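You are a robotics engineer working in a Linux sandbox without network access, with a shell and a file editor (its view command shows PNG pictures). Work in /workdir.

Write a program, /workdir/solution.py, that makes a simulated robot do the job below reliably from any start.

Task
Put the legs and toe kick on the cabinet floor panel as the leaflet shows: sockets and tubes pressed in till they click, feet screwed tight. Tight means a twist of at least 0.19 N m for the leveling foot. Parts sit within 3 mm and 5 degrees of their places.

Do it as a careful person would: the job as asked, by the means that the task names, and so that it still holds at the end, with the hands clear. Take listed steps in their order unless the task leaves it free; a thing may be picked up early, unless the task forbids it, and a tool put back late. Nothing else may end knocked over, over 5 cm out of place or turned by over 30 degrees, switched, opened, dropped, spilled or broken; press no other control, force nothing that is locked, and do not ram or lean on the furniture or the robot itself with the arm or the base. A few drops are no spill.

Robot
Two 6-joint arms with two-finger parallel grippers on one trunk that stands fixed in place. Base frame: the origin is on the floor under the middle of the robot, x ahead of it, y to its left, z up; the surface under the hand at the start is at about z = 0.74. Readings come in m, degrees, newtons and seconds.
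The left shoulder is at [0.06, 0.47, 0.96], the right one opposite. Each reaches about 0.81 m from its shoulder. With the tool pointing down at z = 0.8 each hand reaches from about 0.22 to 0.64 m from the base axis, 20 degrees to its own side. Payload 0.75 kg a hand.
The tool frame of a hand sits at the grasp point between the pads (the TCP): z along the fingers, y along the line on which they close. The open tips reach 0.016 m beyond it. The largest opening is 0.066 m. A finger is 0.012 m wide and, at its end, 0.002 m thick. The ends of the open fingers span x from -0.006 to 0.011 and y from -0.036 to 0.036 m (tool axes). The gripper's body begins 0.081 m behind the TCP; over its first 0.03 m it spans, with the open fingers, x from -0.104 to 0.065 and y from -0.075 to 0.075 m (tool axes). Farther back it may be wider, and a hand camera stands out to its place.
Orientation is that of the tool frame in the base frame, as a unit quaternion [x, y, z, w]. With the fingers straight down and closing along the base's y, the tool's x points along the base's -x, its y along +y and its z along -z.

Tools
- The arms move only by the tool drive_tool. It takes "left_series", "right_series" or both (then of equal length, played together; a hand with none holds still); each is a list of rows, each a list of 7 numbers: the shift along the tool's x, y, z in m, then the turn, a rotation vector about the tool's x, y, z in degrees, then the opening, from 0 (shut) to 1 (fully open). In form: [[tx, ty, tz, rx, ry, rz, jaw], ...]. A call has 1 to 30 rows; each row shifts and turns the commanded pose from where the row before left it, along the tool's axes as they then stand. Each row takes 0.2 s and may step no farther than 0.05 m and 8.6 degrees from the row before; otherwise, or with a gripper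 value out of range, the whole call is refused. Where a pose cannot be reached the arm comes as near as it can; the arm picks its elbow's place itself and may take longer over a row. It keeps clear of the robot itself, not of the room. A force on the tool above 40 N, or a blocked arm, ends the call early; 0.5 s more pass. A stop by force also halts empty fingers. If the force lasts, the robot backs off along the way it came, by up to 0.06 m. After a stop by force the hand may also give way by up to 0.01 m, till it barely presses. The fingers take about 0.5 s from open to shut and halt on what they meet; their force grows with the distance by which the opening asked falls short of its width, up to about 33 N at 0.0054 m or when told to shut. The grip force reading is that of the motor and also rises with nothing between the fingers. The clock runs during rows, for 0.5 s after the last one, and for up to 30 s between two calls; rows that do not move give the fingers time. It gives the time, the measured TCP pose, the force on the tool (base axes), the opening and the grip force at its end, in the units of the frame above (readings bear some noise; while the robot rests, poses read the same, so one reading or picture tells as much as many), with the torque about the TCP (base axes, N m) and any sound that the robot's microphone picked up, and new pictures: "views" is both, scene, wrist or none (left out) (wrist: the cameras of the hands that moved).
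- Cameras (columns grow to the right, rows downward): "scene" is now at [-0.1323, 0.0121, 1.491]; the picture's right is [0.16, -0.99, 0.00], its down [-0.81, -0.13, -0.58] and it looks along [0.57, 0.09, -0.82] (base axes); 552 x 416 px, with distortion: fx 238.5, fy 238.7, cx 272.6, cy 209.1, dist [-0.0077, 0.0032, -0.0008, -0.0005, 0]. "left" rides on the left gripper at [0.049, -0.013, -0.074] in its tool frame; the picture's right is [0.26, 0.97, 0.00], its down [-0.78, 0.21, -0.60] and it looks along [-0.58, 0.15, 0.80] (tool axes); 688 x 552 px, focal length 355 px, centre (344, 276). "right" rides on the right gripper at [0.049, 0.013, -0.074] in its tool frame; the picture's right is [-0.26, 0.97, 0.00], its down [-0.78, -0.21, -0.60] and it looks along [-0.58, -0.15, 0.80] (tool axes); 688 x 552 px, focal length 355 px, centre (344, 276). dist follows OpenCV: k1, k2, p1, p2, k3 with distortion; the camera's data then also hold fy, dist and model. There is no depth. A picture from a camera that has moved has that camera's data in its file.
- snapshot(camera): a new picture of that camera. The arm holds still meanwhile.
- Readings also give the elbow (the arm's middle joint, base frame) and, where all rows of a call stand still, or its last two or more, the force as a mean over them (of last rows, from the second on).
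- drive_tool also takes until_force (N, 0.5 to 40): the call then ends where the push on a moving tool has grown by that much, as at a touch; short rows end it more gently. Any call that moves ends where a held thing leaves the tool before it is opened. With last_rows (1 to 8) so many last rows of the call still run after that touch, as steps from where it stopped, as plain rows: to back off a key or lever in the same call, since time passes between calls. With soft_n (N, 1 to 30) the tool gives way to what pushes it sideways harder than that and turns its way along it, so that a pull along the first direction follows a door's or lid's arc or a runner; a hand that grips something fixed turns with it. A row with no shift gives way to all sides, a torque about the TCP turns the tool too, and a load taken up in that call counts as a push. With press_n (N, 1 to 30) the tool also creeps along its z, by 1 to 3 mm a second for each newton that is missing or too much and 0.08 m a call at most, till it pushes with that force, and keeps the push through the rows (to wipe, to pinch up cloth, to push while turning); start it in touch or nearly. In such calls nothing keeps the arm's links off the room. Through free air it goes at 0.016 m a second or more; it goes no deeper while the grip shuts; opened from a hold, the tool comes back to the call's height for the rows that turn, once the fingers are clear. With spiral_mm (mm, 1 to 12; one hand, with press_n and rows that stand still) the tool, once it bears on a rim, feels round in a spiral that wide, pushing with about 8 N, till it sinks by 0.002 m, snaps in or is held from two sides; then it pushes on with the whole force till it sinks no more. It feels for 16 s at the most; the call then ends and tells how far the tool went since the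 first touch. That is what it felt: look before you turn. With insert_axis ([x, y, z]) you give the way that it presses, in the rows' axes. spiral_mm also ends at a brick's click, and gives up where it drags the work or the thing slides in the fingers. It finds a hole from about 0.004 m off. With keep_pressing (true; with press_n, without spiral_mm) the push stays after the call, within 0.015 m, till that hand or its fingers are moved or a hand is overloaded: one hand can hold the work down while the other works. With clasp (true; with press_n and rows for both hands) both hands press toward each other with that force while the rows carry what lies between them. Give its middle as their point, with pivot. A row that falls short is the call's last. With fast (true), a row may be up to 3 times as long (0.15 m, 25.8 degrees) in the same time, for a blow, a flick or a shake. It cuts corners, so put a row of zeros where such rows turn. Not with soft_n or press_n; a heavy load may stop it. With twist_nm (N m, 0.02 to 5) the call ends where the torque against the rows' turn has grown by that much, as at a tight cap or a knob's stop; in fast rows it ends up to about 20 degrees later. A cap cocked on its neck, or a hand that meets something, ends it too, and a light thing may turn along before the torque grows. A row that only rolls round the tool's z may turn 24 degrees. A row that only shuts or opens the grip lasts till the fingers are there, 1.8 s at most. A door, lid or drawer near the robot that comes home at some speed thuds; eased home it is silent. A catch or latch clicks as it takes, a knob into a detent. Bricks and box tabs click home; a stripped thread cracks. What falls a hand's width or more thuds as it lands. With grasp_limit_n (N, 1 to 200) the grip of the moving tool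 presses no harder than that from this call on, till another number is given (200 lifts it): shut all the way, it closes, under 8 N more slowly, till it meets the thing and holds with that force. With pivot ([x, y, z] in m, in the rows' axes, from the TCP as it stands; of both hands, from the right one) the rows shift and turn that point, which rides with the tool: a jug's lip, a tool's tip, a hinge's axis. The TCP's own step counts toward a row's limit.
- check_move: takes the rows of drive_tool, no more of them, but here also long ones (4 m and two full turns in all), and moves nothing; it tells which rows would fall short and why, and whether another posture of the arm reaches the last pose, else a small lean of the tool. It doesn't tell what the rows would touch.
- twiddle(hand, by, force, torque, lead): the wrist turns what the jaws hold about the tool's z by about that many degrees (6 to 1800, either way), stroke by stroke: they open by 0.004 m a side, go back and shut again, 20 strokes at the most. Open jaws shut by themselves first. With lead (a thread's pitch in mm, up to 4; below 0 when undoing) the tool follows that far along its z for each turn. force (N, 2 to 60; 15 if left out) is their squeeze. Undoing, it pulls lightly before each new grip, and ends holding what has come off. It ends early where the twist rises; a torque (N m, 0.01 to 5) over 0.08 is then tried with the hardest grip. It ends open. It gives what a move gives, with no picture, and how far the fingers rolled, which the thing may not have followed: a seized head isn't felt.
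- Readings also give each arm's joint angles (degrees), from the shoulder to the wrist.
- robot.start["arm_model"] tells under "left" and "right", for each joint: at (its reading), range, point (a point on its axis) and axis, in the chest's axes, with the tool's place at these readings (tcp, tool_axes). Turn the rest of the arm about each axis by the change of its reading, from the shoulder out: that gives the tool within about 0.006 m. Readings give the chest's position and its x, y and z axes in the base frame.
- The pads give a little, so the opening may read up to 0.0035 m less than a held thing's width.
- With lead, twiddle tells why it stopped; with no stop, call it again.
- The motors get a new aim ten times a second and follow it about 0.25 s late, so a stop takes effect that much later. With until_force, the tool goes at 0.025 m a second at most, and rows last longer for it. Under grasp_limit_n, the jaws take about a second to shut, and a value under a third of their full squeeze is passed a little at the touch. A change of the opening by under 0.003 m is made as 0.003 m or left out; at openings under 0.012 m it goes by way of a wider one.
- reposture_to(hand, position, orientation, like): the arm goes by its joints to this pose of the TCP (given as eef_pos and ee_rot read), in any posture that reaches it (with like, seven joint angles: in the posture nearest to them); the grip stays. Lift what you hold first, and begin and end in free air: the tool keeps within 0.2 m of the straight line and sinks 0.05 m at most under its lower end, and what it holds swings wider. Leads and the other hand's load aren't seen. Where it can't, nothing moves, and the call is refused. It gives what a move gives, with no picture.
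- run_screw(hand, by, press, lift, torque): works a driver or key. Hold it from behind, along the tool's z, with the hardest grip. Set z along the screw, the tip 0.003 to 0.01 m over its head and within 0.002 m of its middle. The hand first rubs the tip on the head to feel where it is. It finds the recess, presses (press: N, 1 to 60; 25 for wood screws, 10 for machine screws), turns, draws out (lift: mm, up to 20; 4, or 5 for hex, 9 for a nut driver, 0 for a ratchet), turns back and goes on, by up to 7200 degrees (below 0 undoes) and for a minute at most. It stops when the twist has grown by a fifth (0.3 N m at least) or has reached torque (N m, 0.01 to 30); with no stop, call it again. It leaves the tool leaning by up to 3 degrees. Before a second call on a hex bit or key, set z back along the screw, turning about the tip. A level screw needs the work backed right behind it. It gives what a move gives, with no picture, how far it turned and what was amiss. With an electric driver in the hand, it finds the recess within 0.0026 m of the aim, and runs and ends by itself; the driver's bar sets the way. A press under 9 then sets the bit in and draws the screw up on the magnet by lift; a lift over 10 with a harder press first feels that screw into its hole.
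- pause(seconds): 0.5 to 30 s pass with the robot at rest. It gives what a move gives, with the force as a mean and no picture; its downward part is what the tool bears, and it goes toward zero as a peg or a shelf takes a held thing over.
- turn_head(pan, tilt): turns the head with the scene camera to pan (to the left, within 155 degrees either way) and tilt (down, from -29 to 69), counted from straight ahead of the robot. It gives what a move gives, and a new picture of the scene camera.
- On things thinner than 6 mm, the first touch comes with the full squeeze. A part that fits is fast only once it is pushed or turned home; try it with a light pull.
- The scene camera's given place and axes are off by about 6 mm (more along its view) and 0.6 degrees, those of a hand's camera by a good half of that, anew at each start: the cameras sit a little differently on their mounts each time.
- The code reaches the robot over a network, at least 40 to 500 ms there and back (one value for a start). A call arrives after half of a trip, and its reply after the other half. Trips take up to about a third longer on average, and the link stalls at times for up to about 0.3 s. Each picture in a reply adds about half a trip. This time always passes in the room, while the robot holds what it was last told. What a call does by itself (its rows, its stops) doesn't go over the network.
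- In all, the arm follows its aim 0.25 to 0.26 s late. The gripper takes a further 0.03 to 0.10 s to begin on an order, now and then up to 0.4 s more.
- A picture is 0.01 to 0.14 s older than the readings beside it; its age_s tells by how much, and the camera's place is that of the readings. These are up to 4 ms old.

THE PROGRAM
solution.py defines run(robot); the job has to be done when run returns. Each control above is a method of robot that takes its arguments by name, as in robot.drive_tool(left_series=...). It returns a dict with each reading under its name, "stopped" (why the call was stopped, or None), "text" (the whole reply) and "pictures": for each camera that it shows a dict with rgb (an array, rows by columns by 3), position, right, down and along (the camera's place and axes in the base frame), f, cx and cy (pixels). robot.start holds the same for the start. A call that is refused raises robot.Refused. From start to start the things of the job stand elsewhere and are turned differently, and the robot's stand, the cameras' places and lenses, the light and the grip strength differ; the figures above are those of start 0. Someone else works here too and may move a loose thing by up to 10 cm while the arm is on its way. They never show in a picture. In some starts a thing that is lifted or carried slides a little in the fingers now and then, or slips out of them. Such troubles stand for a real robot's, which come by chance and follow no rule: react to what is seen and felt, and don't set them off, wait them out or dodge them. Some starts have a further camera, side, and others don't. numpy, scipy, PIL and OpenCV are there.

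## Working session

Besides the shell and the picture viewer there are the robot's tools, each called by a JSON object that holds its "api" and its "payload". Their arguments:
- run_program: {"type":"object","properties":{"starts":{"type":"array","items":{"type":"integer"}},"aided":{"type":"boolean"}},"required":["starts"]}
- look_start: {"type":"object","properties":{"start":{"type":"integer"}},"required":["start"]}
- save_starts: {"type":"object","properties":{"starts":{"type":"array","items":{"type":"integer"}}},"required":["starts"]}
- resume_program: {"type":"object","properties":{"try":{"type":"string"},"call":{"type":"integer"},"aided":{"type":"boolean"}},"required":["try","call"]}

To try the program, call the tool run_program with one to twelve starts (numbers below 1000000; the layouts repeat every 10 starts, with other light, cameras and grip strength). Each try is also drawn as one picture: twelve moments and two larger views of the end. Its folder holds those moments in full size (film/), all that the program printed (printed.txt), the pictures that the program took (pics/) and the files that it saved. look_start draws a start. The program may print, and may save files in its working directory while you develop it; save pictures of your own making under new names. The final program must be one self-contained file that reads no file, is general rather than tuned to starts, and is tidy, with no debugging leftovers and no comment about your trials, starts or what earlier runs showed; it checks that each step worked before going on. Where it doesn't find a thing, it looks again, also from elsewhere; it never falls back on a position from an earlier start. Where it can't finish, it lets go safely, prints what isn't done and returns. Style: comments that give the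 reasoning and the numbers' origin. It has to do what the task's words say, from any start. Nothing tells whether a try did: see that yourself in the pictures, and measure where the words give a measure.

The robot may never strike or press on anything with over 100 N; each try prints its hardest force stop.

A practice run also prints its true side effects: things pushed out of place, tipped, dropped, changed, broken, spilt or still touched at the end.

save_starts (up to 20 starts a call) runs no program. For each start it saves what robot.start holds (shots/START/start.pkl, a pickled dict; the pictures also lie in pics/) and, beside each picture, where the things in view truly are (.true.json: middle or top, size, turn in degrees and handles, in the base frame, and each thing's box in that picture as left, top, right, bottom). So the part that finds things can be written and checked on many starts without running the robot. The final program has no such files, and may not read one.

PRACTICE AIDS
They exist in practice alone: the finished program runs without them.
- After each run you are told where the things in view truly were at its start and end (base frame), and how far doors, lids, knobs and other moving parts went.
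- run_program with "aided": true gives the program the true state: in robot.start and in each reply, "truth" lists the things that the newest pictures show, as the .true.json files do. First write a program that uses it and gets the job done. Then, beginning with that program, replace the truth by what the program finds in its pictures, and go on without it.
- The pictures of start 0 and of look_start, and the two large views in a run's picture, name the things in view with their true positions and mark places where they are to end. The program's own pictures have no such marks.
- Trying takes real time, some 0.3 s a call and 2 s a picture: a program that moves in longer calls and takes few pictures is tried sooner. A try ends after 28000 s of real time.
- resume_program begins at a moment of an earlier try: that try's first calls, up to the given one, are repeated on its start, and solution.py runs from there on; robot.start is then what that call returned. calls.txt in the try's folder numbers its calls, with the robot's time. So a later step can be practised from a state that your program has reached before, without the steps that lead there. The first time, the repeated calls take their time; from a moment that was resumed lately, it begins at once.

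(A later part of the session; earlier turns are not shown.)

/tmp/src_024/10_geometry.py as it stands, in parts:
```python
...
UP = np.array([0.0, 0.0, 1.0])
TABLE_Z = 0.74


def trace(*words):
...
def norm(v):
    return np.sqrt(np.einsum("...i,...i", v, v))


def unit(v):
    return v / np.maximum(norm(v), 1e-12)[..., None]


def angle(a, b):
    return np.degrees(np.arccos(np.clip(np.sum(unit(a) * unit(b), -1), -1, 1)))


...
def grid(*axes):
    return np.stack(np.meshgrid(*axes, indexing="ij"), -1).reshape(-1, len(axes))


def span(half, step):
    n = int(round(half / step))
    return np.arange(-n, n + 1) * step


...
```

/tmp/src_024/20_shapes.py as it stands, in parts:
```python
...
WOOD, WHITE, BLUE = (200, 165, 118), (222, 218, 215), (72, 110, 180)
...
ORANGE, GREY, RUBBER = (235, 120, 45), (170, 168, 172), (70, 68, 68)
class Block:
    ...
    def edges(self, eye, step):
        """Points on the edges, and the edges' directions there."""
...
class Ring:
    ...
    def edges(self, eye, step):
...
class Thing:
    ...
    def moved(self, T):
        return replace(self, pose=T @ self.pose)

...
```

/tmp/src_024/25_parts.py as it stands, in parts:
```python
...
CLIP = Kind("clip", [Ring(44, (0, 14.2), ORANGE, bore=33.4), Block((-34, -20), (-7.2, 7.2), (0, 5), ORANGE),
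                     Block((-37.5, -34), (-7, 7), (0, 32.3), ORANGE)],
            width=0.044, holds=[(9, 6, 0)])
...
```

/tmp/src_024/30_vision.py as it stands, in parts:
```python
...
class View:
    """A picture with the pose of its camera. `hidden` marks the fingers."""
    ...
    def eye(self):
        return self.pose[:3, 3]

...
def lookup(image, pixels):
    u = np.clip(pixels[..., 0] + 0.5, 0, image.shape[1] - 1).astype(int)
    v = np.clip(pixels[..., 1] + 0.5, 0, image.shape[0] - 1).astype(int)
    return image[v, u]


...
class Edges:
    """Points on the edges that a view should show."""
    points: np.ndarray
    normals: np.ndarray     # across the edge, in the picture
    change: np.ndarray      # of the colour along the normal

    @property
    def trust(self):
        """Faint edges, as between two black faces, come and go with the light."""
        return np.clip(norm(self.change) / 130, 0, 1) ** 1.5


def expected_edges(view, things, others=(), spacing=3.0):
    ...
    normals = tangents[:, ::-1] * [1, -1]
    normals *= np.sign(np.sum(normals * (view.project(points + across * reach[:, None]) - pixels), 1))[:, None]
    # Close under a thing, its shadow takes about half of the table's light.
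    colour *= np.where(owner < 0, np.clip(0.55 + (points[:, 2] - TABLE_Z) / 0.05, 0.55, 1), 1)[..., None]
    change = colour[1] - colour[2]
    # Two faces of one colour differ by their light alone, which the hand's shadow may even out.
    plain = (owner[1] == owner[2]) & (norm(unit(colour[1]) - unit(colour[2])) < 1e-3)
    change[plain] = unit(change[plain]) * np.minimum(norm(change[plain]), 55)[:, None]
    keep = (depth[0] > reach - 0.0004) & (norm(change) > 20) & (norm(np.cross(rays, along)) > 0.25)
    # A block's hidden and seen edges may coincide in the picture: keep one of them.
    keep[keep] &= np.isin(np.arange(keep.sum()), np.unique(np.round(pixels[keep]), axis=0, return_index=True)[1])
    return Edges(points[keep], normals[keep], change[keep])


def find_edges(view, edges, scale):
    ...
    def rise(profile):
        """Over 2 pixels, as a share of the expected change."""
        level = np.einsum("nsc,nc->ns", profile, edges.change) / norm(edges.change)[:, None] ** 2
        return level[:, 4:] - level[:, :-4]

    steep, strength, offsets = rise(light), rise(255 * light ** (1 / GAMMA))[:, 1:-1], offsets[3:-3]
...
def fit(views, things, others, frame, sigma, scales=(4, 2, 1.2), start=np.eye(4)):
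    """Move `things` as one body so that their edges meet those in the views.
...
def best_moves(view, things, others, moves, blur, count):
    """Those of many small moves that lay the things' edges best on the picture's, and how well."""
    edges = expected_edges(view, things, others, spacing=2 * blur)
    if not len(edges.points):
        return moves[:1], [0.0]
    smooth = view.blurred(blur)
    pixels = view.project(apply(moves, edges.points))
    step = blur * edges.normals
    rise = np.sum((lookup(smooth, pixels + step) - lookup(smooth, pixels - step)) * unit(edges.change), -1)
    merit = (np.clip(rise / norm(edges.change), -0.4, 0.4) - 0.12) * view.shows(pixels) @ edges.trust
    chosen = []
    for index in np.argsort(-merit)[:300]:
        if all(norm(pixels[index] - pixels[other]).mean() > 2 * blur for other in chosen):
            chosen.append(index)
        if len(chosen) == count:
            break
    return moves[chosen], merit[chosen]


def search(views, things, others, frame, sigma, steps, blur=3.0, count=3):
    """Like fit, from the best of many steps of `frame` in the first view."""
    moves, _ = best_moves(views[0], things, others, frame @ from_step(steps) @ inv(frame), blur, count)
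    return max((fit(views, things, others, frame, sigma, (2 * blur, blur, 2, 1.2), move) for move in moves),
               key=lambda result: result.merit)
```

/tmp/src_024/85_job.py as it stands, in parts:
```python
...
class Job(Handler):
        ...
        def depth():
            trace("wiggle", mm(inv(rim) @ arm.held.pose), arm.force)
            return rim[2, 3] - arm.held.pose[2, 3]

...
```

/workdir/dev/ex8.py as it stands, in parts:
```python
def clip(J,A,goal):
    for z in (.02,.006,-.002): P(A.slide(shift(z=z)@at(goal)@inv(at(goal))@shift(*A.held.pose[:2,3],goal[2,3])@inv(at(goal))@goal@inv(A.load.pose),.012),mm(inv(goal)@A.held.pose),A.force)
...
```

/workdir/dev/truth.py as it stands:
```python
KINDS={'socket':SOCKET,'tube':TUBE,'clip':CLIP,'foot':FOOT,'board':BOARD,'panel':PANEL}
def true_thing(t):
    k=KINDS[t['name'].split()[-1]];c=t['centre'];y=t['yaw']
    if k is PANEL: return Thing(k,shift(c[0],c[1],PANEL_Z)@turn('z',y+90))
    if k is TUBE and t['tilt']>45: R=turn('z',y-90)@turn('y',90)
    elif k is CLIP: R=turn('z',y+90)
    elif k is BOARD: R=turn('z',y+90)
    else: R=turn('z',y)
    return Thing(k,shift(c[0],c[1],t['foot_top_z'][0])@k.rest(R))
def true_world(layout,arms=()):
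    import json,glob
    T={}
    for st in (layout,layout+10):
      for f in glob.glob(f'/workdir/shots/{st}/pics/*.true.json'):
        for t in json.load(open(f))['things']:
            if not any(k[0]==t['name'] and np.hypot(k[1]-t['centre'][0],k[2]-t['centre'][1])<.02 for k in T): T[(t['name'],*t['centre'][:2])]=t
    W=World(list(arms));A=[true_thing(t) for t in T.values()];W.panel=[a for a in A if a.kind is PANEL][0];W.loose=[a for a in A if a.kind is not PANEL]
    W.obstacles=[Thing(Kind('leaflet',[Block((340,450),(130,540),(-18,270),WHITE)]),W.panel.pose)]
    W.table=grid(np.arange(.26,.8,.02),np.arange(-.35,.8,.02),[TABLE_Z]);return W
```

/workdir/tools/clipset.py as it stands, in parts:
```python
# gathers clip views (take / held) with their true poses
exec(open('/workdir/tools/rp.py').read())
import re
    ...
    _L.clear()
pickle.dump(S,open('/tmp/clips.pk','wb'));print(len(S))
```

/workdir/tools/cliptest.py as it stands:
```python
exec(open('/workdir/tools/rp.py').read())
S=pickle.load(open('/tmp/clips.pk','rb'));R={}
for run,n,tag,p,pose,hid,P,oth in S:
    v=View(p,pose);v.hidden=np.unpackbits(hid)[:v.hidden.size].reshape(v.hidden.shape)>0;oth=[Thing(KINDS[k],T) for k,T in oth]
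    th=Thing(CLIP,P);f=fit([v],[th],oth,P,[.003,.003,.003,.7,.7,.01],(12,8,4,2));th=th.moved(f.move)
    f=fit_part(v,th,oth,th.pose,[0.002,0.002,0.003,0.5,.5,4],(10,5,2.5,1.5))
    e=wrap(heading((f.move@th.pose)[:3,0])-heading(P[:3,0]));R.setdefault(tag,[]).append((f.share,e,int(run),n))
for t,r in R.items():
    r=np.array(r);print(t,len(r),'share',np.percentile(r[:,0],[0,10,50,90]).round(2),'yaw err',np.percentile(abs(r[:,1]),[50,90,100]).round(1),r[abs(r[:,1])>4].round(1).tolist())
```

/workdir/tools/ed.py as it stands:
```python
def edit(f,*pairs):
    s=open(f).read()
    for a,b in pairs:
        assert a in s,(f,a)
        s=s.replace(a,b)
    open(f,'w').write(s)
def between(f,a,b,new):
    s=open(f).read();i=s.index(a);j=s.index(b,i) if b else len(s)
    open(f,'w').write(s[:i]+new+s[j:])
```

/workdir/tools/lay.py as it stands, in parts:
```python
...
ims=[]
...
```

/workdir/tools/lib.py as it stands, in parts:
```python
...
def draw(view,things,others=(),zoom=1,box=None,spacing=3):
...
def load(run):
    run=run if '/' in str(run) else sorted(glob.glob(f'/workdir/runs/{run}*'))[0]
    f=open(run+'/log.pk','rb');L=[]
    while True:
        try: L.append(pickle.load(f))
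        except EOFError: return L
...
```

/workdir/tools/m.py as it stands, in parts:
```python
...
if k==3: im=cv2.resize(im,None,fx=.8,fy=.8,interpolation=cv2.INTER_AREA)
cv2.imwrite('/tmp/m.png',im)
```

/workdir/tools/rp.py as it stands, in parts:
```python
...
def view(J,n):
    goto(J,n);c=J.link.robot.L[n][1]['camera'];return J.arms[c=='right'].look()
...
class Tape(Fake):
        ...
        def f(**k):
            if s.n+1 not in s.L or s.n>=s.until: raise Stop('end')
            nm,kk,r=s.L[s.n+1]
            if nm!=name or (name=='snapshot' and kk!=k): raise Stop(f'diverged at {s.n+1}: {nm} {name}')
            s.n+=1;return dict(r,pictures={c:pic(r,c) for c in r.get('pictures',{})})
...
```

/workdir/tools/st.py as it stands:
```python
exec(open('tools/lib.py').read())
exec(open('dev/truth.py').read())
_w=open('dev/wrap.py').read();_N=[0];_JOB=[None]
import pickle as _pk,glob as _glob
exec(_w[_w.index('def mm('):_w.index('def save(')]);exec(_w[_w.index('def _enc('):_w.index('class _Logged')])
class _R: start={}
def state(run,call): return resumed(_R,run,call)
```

```bash
cd /workdir; python3 - <<'EOF'
exec(open('tools/ed.py').read())
edit('tools/cliptest.py',("f=fit([v],[th],oth,P,[.003,.003,.003,.7,.7,.01],(12,8,4,2))","f=search([v],[th],oth,P,[.003,.003,.003,.7,.7,.01],grid(span(.005,.001),span(.005,.001),span(.004,.001),[0],[0],[0]),3)"))
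EOF
python3 tools/cliptest.py > /tmp/old.txt &
cp -r /workdir/src /tmp/src_before_hue; sleep 8; python3 - <<'EOF'
exec(open('tools/ed.py').read())
edit('src/30_vision.py',("""    keep = (depth[0] > reach""","""    # Orange may be lighter or darker than the wood behind it; only the hue tells them apart.
    hue = WOOD - np.dot(WOOD, ORANGE) / np.dot(ORANGE, ORANGE) * np.array(ORANGE)
    for front, back, sign in ((1, 2, -1), (2, 1, 1)):
        change[(owner[back] < 0) & (angle(colour[front], np.array(ORANGE)) < 1)] = 1.2 * sign * hue
    # Short of the table's edge there is the robot's stand, which is as dark as the parts.
    ground = view.eye[0] + rays[:, 0] * (TABLE_Z - view.eye[2]) / np.minimum(rays[:, 2], -0.01)
    change[(owner[1:] < 0).any(0) & (ground < TABLE_EDGE)] = 0
    keep = (depth[0] > reach"""))
edit('src/10_geometry.py',("TABLE_Z = 0.74\n","TABLE_Z = 0.74\nTABLE_EDGE = 0.22       # about where it begins, in x\n"))
EOF
python3 tools/cliptest.py > /tmp/new.txt; wait; cat /tmp/old.txt /tmp/new.txt
```

```text
take 38 share [0.14 0.31 0.63 0.77] yaw err [ 0.4  2.  29.1] [[0.1, -29.1, 20.0, 315.0], [0.1, -4.8, 20.0, 421.0], [0.2, 23.0, 20.0, 446.0]]
held 110 share [0.   0.26 0.8  0.87] yaw err [ 0.4 16.5 30.6] [[0.0, 18.2, 20.0, 321.0], [0.1, 23.5, 20.0, 405.0], [0.0, -30.6, 20.0, 429.0], [0.0, -24.0, 20.0, 431.0], [0.1, -20.7, 20.0, 438.0], [0.0, -24.0, 21.0, 300.0], [0.3, 4.5, 24.0, 307.0], [0.7, -24.0, 25.0, 416.0], [0.9, -16.0, 26.0, 310.0], [0.1, 24.3, 29.0, 352.0], [0.4, 5.8, 29.0, 375.0], [0.9, -16.0, 30.0, 320.0], [0.2, -24.6, 32.0, 353.0], [0.2, -16.3, 34.0, 294.0], [0.7, 6.4, 35.0, 331.0], [0.7, 24.0, 35.0, 354.0], [0.9, -24.0, 38.0, 325.0]]
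part 72 share [0.07 0.7  0.82 0.91] yaw err [ 0.4  1.1 24.2] [[0.3, 11.1, 20.0, 419.0], [0.1, -8.0, 20.0, 444.0], [0.7, 18.5, 24.0, 313.0], [0.3, -20.3, 24.0, 336.0], [0.3, 24.2, 29.0, 888.0]]
```

```bash
cd /workdir; wc -l /tmp/old.txt /tmp/new.txt; cat > /tmp/a.py <<'EOF'
exec(open('/workdir/tools/rp.py').read())
S=pickle.load(open('/tmp/clips.pk','rb'));ims=[]
for run,n,tag,p,pose,hid,P,oth in S:
    if (run,n) not in (('35',321),('35',327),('30',320),('38',325),('35',354),('31',[x[1] for x in S if x[0]=='31'][0])): continue
    v=View(p,pose);v.hidden=np.unpackbits(hid)[:v.hidden.size].reshape(v.hidden.shape)>0;oth=[Thing(KINDS[k],T) for k,T in oth]
    th=Thing(CLIP,P);f=search([v],[th],oth,P,[.003,.003,.003,.7,.7,.01],grid(span(.005,.001),span(.005,.001),span(.004,.001),[0],[0],[0]),3);th=th.moved(f.move)
    print(run,n,f.share,f.sought);ims.append(cv2.resize(draw(v,[th],oth,zoom=480,box='auto'),(480,480)))
cv2.imwrite('/tmp/m.png',np.vstack([np.hstack(ims[:3]),np.hstack(ims[3:])]))
EOF
python3 /tmp/a.py
```

```text
  0 /tmp/old.txt
  3 /tmp/new.txt
  3 total
30 320 0.7956697915770533 220.68014450781646
31 284 0.3874770873201714 233.83662780112945
35 321 0.42956056473862236 266.2893442952562
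35 327 0.6254948015648596 360.9818099778076
35 354 0.6013345490544233 78.07283063995725
38 325 0.8377029871970434 210.85939518492904
```

View /tmp/m.png

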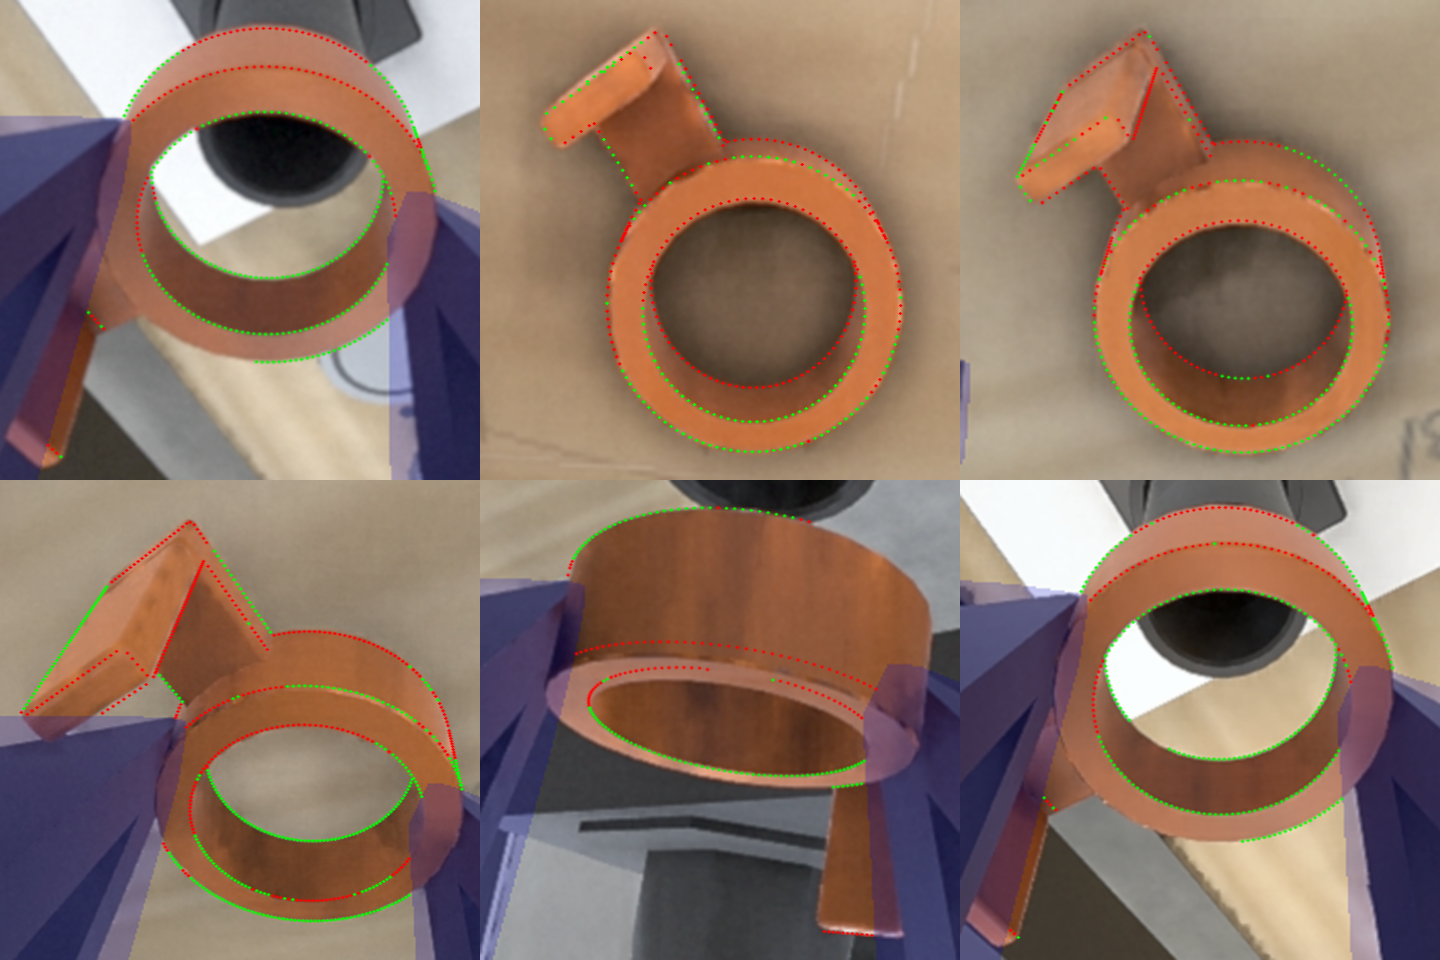

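```bash
cd /workdir; cp /tmp/src_before_hue/30_vision.py src/30_vision.py; python3 tools/cliptest.py > /tmp/old.txt 2>&1; python3 - <<'EOF'
exec(open('tools/ed.py').read())
edit('src/30_vision.py',("""    keep = (depth[0] > reach""","""    # Orange may be lighter or darker than the wood behind it. And short
    # of the table's edge there is the robot's stand, which is as dark as the parts.
    orange = (angle(colour[1:], np.array(ORANGE)) < 1).any(0)
    ground = view.eye[0] + rays[:, 0] * (TABLE_Z - view.eye[2]) / np.minimum(rays[:, 2], -0.01)
    either = (owner[1:] < 0).any(0) & (orange | (ground < TABLE_EDGE))
    change[either] = unit(change[either]) * np.where(orange[either], 130, 80)[:, None]
    keep = (depth[0] > reach"""),
("return Edges(points[keep], normals[keep], change[keep])","return Edges(points[keep], normals[keep], change[keep], either[keep])"),
("""    change: np.ndarray      # of the colour along the normal
""","""    change: np.ndarray      # of the colour along the normal
    either: np.ndarray      # where only its size counts, not its sense

    def match(self, changes):
        \"\"\"Seen changes of the colour (last but one axis: the points), as shares of the expected ones.\"\"\"
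        return np.where(self.either, 0.8 * norm(changes), np.sum(changes * unit(self.change), -1)) / norm(self.change)
"""),
("""        \"\"\"Over 2 pixels, as a share of the expected change.\"\"\"
        level = np.einsum("nsc,nc->ns", profile, edges.change) / norm(edges.change)[:, None] ** 2
        return level[:, 4:] - level[:, :-4]
""","""        \"\"\"Over 2 pixels.\"\"\"
        return edges.match(np.swapaxes(profile[:, 4:] - profile[:, :-4], 0, 1)).T
"""),
("""    rise = np.sum((lookup(smooth, pixels + step) - lookup(smooth, pixels - step)) * unit(edges.change), -1)
    merit = (np.clip(rise / norm(edges.change), -0.4, 0.4) - 0.12)""","""    rise = edges.match(lookup(smooth, pixels + step) - lookup(smooth, pixels - step))
    merit = (np.clip(rise, -0.4, 0.4) - 0.12)"""))
EOF
python3 tools/cliptest.py > /tmp/new.txt 2>&1; cat /tmp/old.txt /tmp/new.txt
```

```text
take 38 share [0.09 0.31 0.86 0.91] yaw err [ 0.4  1.3 28.3] [[0.2, -28.3, 20.0, 315.0], [0.1, -4.8, 20.0, 421.0], [0.1, -8.3, 24.0, 315.0]]
held 110 share [0.   0.26 0.76 0.85] yaw err [ 0.5 16.  30.6] [[0.0, 20.3, 20.0, 321.0], [0.1, -16.0, 20.0, 405.0], [0.1, 7.7, 20.0, 413.0], [0.0, -30.6, 20.0, 429.0], [0.1, -20.7, 20.0, 438.0], [0.0, -24.0, 21.0, 300.0], [0.6, -16.6, 24.0, 297.0], [0.3, 4.5, 24.0, 307.0], [0.8, 7.6, 26.0, 316.0], [0.6, -27.2, 29.0, 342.0], [0.1, 24.3, 29.0, 352.0], [0.4, 5.8, 29.0, 375.0], [0.2, -24.6, 32.0, 353.0], [0.2, -16.3, 34.0, 294.0], [0.6, -18.0, 35.0, 327.0], [0.7, 4.7, 35.0, 331.0], [0.6, 16.0, 35.0, 354.0], [0.7, -9.6, 35.0, 360.0]]
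part 72 share [0.07 0.68 0.82 0.91] yaw err [ 0.4  1.  24.2] [[0.3, 11.2, 20.0, 419.0], [0.1, -8.0, 20.0, 444.0], [0.7, 18.5, 24.0, 313.0], [0.3, -20.3, 24.0, 336.0], [0.3, 24.2, 29.0, 888.0]]
take 38 share [0.14 0.31 0.81 0.9 ] yaw err [ 0.4  1.2 16.4] [[0.3, -16.4, 20.0, 315.0], [0.1, -4.8, 20.0, 421.0], [0.3, -5.8, 29.0, 360.0]]
held 110 share [0.   0.27 0.8  0.86] yaw err [ 0.5 10.7 30.6] [[0.2, -26.2, 20.0, 321.0], [0.2, 20.5, 20.0, 405.0], [0.4, 17.0, 20.0, 413.0], [0.0, -30.6, 20.0, 429.0], [0.1, -10.4, 20.0, 431.0], [0.1, -20.7, 20.0, 438.0], [0.0, -24.0, 21.0, 300.0], [0.3, 4.5, 24.0, 307.0], [0.6, 4.0, 25.0, 400.0], [0.3, -28.2, 29.0, 344.0], [0.1, 24.3, 29.0, 352.0], [0.4, 5.8, 29.0, 375.0], [0.2, -24.6, 32.0, 353.0], [0.2, -16.3, 34.0, 294.0], [0.8, 4.7, 35.0, 331.0], [0.8, 13.4, 37.0, 359.0]]
part 72 share [0.07 0.74 0.82 0.91] yaw err [ 0.4  1.  24.2] [[0.3, 8.4, 20.0, 419.0], [0.1, -8.0, 20.0, 444.0], [0.7, 18.5, 24.0, 313.0], [0.3, -20.3, 24.0, 336.0], [0.3, 24.2, 29.0, 888.0]]
```

```bash
cd /workdir; cat tools/reg.py; cat tools/p3.py; (time python3 tools/reg.py) 2>&1 | tail -12 | cut -c1-400
```

```text
# regression: identify each true part in each survey view of recorded runs
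exec(open('tools/rp.py').read())
res={}
def trace(*w):
    if w[0]=='identify': res['f']=w[4];res['k']=w[1]
for run,lay in (('016',5),('018',3)):
    d=sorted(glob.glob(f'runs/{run}*/state*.pk'))[0];n0=int(d[-7:-3]);J=state(run,n0);W=J.world;TW=true_world(lay);C=W.panel.pose@inv(TW.panel.pose)
    parts=[t.moved(C) for t in TW.loose if t.kind is not BOARD];W.loose=W.lying(BOARD);out={};cal=[]
    for n,(nm,k,r) in log(run).items():
        if nm=='snapshot' and k['camera']!='scene' and n<=n0:
            v=view(J,n);f=fit([v],[W.panel],parts+W.loose,at(W.panel.pose),[.003]*3+[.3]*3);cal.append(f.share)
            for t in parts:
                if norm(t.middle-v.eye)<.37 and v.shows(v.project(t.middle+grid([-.035,.035],[-.035,.035],[0]))).all():
                    p=identify(v,W,t.middle+[.004,-.003,0],KIT);ok=p is not None and p.kind is t.kind and norm(p.middle-t.middle)<.005
                    out.setdefault(t.kind.name,[]).append('%.2f%s'%(res['f'].share,'' if ok else '!'))
    print(run,'panel',np.round(cal[:12],2))
    for k,v in out.items(): print('  ',k,*v)
J=state('019',300)
for n in (300,330):
    J=state('019',n);v=view(J,n);p=min(J.world.lying(CLIP),key=lambda t:norm(t.middle-J.arms[0].here[:3,3]))
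    f=search([v],[p],J.world.known(p),shift(*p.middle),[0.004,0.004,0.002,0.3,0.3,4],steps(0.008,0.001),blur=2);print('take',round(f.share,2),round(f.found),mm(inv(at(p.pose))@f.move@at(p.pose)))
exec(open('tools/st.py').read())
def trace(*w): print('   ',*w)
def job(lay):
    S=pickle.load(open(f'shots/{lay}/start.pkl','rb'));R=type('R',(),dict(start=S,Refused=KeyError))();J=Job(R);W=J.world=true_world(lay,J.arms)
    L=load(f'015_start{lay}');J.link.readings.update(L[-1][2]);p=pic(L[-1][2],'scene');v=View(p,camera_pose(p));T=find_panel(v,[]);v.pose=W.panel.pose@inv(T)@v.pose;find_room(v,W);W.head=v.pose
    corners = np.concatenate([apply(thing.pose, thing.kind.corners) for thing in W.known()]);seen = np.zeros(IN_REACH.shape, bool)
    seen[tuple(np.round((corners - MAP[0, 0])[:, :2] / CELL).astype(int).T)] = True
    W.table = MAP[::5, ::5][(grown(hull(seen), -0.02) & grown(W.top, -0.04))[::5, ::5]]
    def take(c): W.loose.remove(c.part);J.c=c;J.n+=1
    J.take=take;J.set_down=lambda a,p:W.loose.append(replace(J.c.part,pose=p));J.install=lambda c,s:W.fitted.append(replace(s));J.n=0
    def finish(s,a):
        if s.kind is FOOT: print('    strokes',[(len(t),angle(t[0,:3,2],-UP).round() if len(t) else 0) for t in [screw_stroke(W,a,W.panel.pose@s.pose) for a in J.arms]])
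        return True
    J.finish=finish;J.aim_clip=lambda *a:0;return J
def checkpoint(J): pass
if __name__=='__main__':
  for lay in map(int,sys.argv[1:]):
    t=time.time();J=job(lay);print('LAYOUT',lay)
    try:
        while J.done<15: J.done+=J.advance(SEATS[J.done])
    except Trouble as e: print('FAIL',e)
    print('carries',J.n,'%.0fs'%(time.time()-t))
   tube 0.50!
018 panel [1.   0.98 1.   1.   0.99 1.   1.   1.   1.   1.   1.   0.99]
   clip 0.82 0.83 0.84
   socket 0.72 0.77 0.76 0.78
   tube 0.94 0.95 0.99 0.95 1.00 0.83
   foot 0.82 0.87 0.83 0.78 0.77 0.85
take 0.81 215 [ 0.5  1.   0.5 -0.   0.  -1.4]
take 0.82 220 [-0.8 -0.3 -0.3 -0.   0.   0.5]

real	0m34.629s
user	0m31.728s
sys	0m1.820s
```

```bash
cd /workdir && wc -l src/*.py dev/*.py && cat tools/dev.sh && cat src/10_geometry.py
```

```text
   203 src/10_geometry.py
   139 src/20_shapes.py
    26 src/25_parts.py
   222 src/30_vision.py
   235 src/40_arm.py
   142 src/50_world.py
   212 src/60_find.py
   264 src/70_plan.py
   176 src/75_rig.py
   174 src/80_hand.py
   550 src/85_job.py
     6 src/90_run.py
    41 dev/base0.py
    37 dev/ex1.py
    32 dev/ex10.py
     6 dev/ex11.py
    23 dev/ex2.py
    11 dev/ex3.py
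    19 dev/ex4.py
     7 dev/ex5.py
    34 dev/ex6.py
    14 dev/ex7.py
    10 dev/ex8.py
    24 dev/ex9.py
    52 dev/ex_common.py
    13 dev/faults.py
    32 dev/kin0.py
    19 dev/truth.py
    95 dev/wrap.py
  2818 total
#!/bin/bash
# full program with the dev wrapper; optional: RUN CALL to resume (a fresh start runs in full), and seats to stop at
cd /workdir; cat src/[0-9]*.py dev/truth.py > solution.py
if [ -n "$2" ]; then cat >> solution.py <<EOF
_fresh=run
def run(robot):
    if robot.start['time']<1: return _fresh(robot)
    J=resumed(robot,'$1',$2);J.errors=(Trouble,robot.Refused);stop_at(${3:-15});J.work();J.leave()
EOF
elif [ -n "$1" ]; then echo "SEATS=SEATS[:$1]" >> solution.py; fi
cat dev/wrap.py dev/faults.py >> solution.py; python3 -m py_compile solution.py
from dataclasses import dataclass, replace
from functools import lru_cache, reduce

import cv2
import numpy as np
from scipy import ndimage
from scipy.optimize import least_squares
from scipy.spatial import cKDTree
from scipy.spatial.transform import Rotation

MM = 0.001
UP = np.array([0.0, 0.0, 1.0])
TABLE_Z = 0.74
TABLE_EDGE = 0.22       # about where it begins, in x


def trace(*words):
    """Stands in for the development log."""


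# ---------------------------------------------------------------------------
# Poses: 4 x 4 matrices, or stacks of them. Lengths in m, angles in degrees.
# ---------------------------------------------------------------------------

def shift(x=0.0, y=0.0, z=0.0):
    x, y, z = np.broadcast_arrays(x, y, z)
    T = np.tile(np.eye(4), x.shape + (1, 1))
    T[..., 0, 3], T[..., 1, 3], T[..., 2, 3] = x, y, z
    return T


def turn(axis, degrees):
    a = np.radians(degrees)
    i, j = {"x": (1, 2), "y": (2, 0), "z": (0, 1)}[axis]
    T = np.tile(np.eye(4), np.shape(a) + (1, 1))
    T[..., i, i] = T[..., j, j] = np.cos(a)
    T[..., j, i], T[..., i, j] = np.sin(a), -np.sin(a)
    return T


def from_step(step):
    """The pose of a step: a shift and a rotation vector, as in a row."""
    step = np.asarray(step, float)
    T = shift(step[..., 0], step[..., 1], step[..., 2])
    T[..., :3, :3] = Rotation.from_rotvec(step[..., 3:], degrees=True).as_matrix()
    return T


def to_step(T):
    return np.concatenate([T[..., :3, 3], Rotation.from_matrix(T[..., :3, :3]).as_rotvec(degrees=True)], -1)


def inv(T):
    return np.linalg.inv(T)


def apply(T, points):
    return points @ np.swapaxes(T[..., :3, :3], -1, -2) + T[..., None, :3, 3]


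def norm(v):
    return np.sqrt(np.einsum("...i,...i", v, v))


def unit(v):
    return v / np.maximum(norm(v), 1e-12)[..., None]


def angle(a, b):
    return np.degrees(np.arccos(np.clip(np.sum(unit(a) * unit(b), -1), -1, 1)))


def heading(v):
    return np.degrees(np.arctan2(v[..., 1], v[..., 0]))


def wrap(degrees, period=360):
    return (degrees + period / 2) % period - period / 2


def at(T):
    """A frame with the origin of T and the base's axes."""
    return shift(T[..., 0, 3], T[..., 1, 3], T[..., 2, 3])


def grid(*axes):
    return np.stack(np.meshgrid(*axes, indexing="ij"), -1).reshape(-1, len(axes))


def span(half, step):
    n = int(round(half / step))
    return np.arange(-n, n + 1) * step


# ---------------------------------------------------------------------------
# The arms
# ---------------------------------------------------------------------------

# Link lengths, as robot.start["arm_model"] gives them.
UPPER_ARM = (0.06, 0.0, 0.30)
FOREARM = 0.30
HAND = 0.1997
DOWN = turn("y", 180)


class Kinematics:
    """One arm's joints, and where its tool and camera truly are.

    The readings are off by the joints' zero errors, the links' sag, the base's
    seat and the camera's mount. `errors` holds these 21 numbers; they are
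    fitted to pictures of the panel at each start."""

    # Their usual sizes: zeros (degrees), sag of joints 2 to 5 (degrees at full
    # lever), base shift (m) and tilt, camera shift (m) and turn.
    SPREAD = np.array([1.0, 0.5, 0.5, 3, 3, 3, 0.2, 0.2, 0.2, 0.2, 0.01, 0.01, 0.001, 0.3, 0.3,
                       0.003, 0.003, 0.004, 0.25, 0.25, 0.25])

    def __init__(self, side, start):
        self.side = side
        model = start["arm_model"][side]
        self.shoulder = np.add(start["chest position"], model["point"][1])
        # The left arm counts its three roll joints the other way round.
        sign = 1 if side == "right" else -1
        self.signs = np.array([sign, 1, 1, sign, 1, sign])
        self.limits = np.delete(np.array(model["range"]), 2, 0)
        self.errors = np.zeros(21)
        self.mount = inv(self.read_pose(start)) @ camera_pose(start["pictures"][side])

    def read_joints(self, reply):
        return np.delete(reply[self.side + "_joint angles"], 2) * self.signs

    def read_pose(self, reply):
        T = shift(*reply[self.side + "_eef_pos"])
        T[:3, :3] = Rotation.from_quat(reply[self.side + "_ee_rot"]).as_matrix()
        return T

    def links(self, q):
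        """The frames of elbow, wrist and tool of a faultless arm."""
        upper = shift(*self.shoulder) @ turn("z", q[..., 0]) @ turn("y", q[..., 1])
        elbow = upper @ shift(*UPPER_ARM) @ turn("y", q[..., 2])
        wrist = elbow @ shift(z=FOREARM) @ turn("z", q[..., 3])
        return elbow, wrist, wrist @ turn("y", q[..., 4]) @ turn("z", q[..., 5]) @ shift(z=HAND)

    def levers(self, q):
        """How strongly the links' weight turns each joint, in lengths of a link."""
        _, wrist, tool = self.links(q)
        weight = np.cross(tool[..., :3, 2], -UP)
        fore = np.sin(np.radians(q[..., 1] + q[..., 2]))
        return np.stack([0 * fore, np.sin(np.radians(q[..., 1])) + fore, fore, np.sum(weight * wrist[..., :3, 2], -1),
                         np.sum(weight * wrist[..., :3, 1], -1), 0 * fore], -1)

    def jacobian(self, q):
        """Shift (m) and turn (radians) of the tool for a radian of each joint."""
        moved, here = self.links(q + 0.01 * np.eye(6))[2], self.links(q)[2]
        shifts, turns = (moved - here)[:, :3, 3], np.radians(to_step(moved @ inv(here))[:, 3:])
        return np.hstack([shifts, turns]).T / np.radians(0.01)

    def _joint_errors(self, q):
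        return self.errors[:6] + self.levers(q) * [0, *self.errors[6:10], 0]

    def _seat(self):
        return shift(*self.shoulder) @ from_step([*self.errors[10:15], 0]) @ shift(*-self.shoulder)

    def tool(self, q):
        """The true pose of the tool at these readings of the joints."""
        return self._seat() @ self.links(q + self._joint_errors(q))[2]

    def tool_at(self, reply):
        """The joints are read to 0.1 degrees; the TCP's reading is finer."""
        q = self.read_joints(reply)
        return shift(*(self.read_pose(reply) - self.links(q)[2])[:3, 3]) @ self.tool(q)

    def camera(self):
        return from_step(self.errors[15:]) @ self.mount

    def solve(self, T):
        """Joint angles of a faultless arm, elbow up; NaN out of reach."""
        w = T[..., :3, 3] - HAND * T[..., :3, 2] - self.shoulder
        upper, crook = np.hypot(UPPER_ARM[0], UPPER_ARM[2]), np.arctan2(UPPER_ARM[0], UPPER_ARM[2])
        c = (norm(w) ** 2 - upper ** 2 - FOREARM ** 2) / (2 * upper * FOREARM)
        bend = np.arccos(np.where(np.abs(c) < 1, c, np.nan))
        lean = np.arctan2(norm(w[..., :2]), w[..., 2]) - np.arctan2(FOREARM * np.sin(bend), upper + FOREARM * c)
        q1, q2, q3 = heading(w), np.degrees(lean - crook), np.degrees(bend + crook)
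        M = turn("y", -q2 - q3) @ turn("z", -q1) @ T
        return np.stack([q1, q2, q3, heading(M[..., :2, 2]), angle(M[..., :3, 2], UP),
                         180 - heading(M[..., 2, :2]) % 360], -1)

    def joints(self, T):
        """The readings of the joints at which the tool truly has the pose T."""
        q = self.solve(inv(self._seat()) @ T)
        return q - self._joint_errors(q - self.errors[:6])

    def slack(self, q):
        """Degrees left to the nearest limit, stretched elbow or straight wrist."""
        low, high = self.limits.T.copy()
        low[2:5], high[3] = (22, -125, 12), 125
        return np.nan_to_num(np.minimum(q - low, high - q).min(-1), nan=-90)


def camera_pose(picture):
    T = shift(*picture["position"])
    T[:3, :3] = Rotation.from_matrix(np.stack([picture[k] for k in ("right", "down", "along")], 1)).as_matrix()
    return T
```

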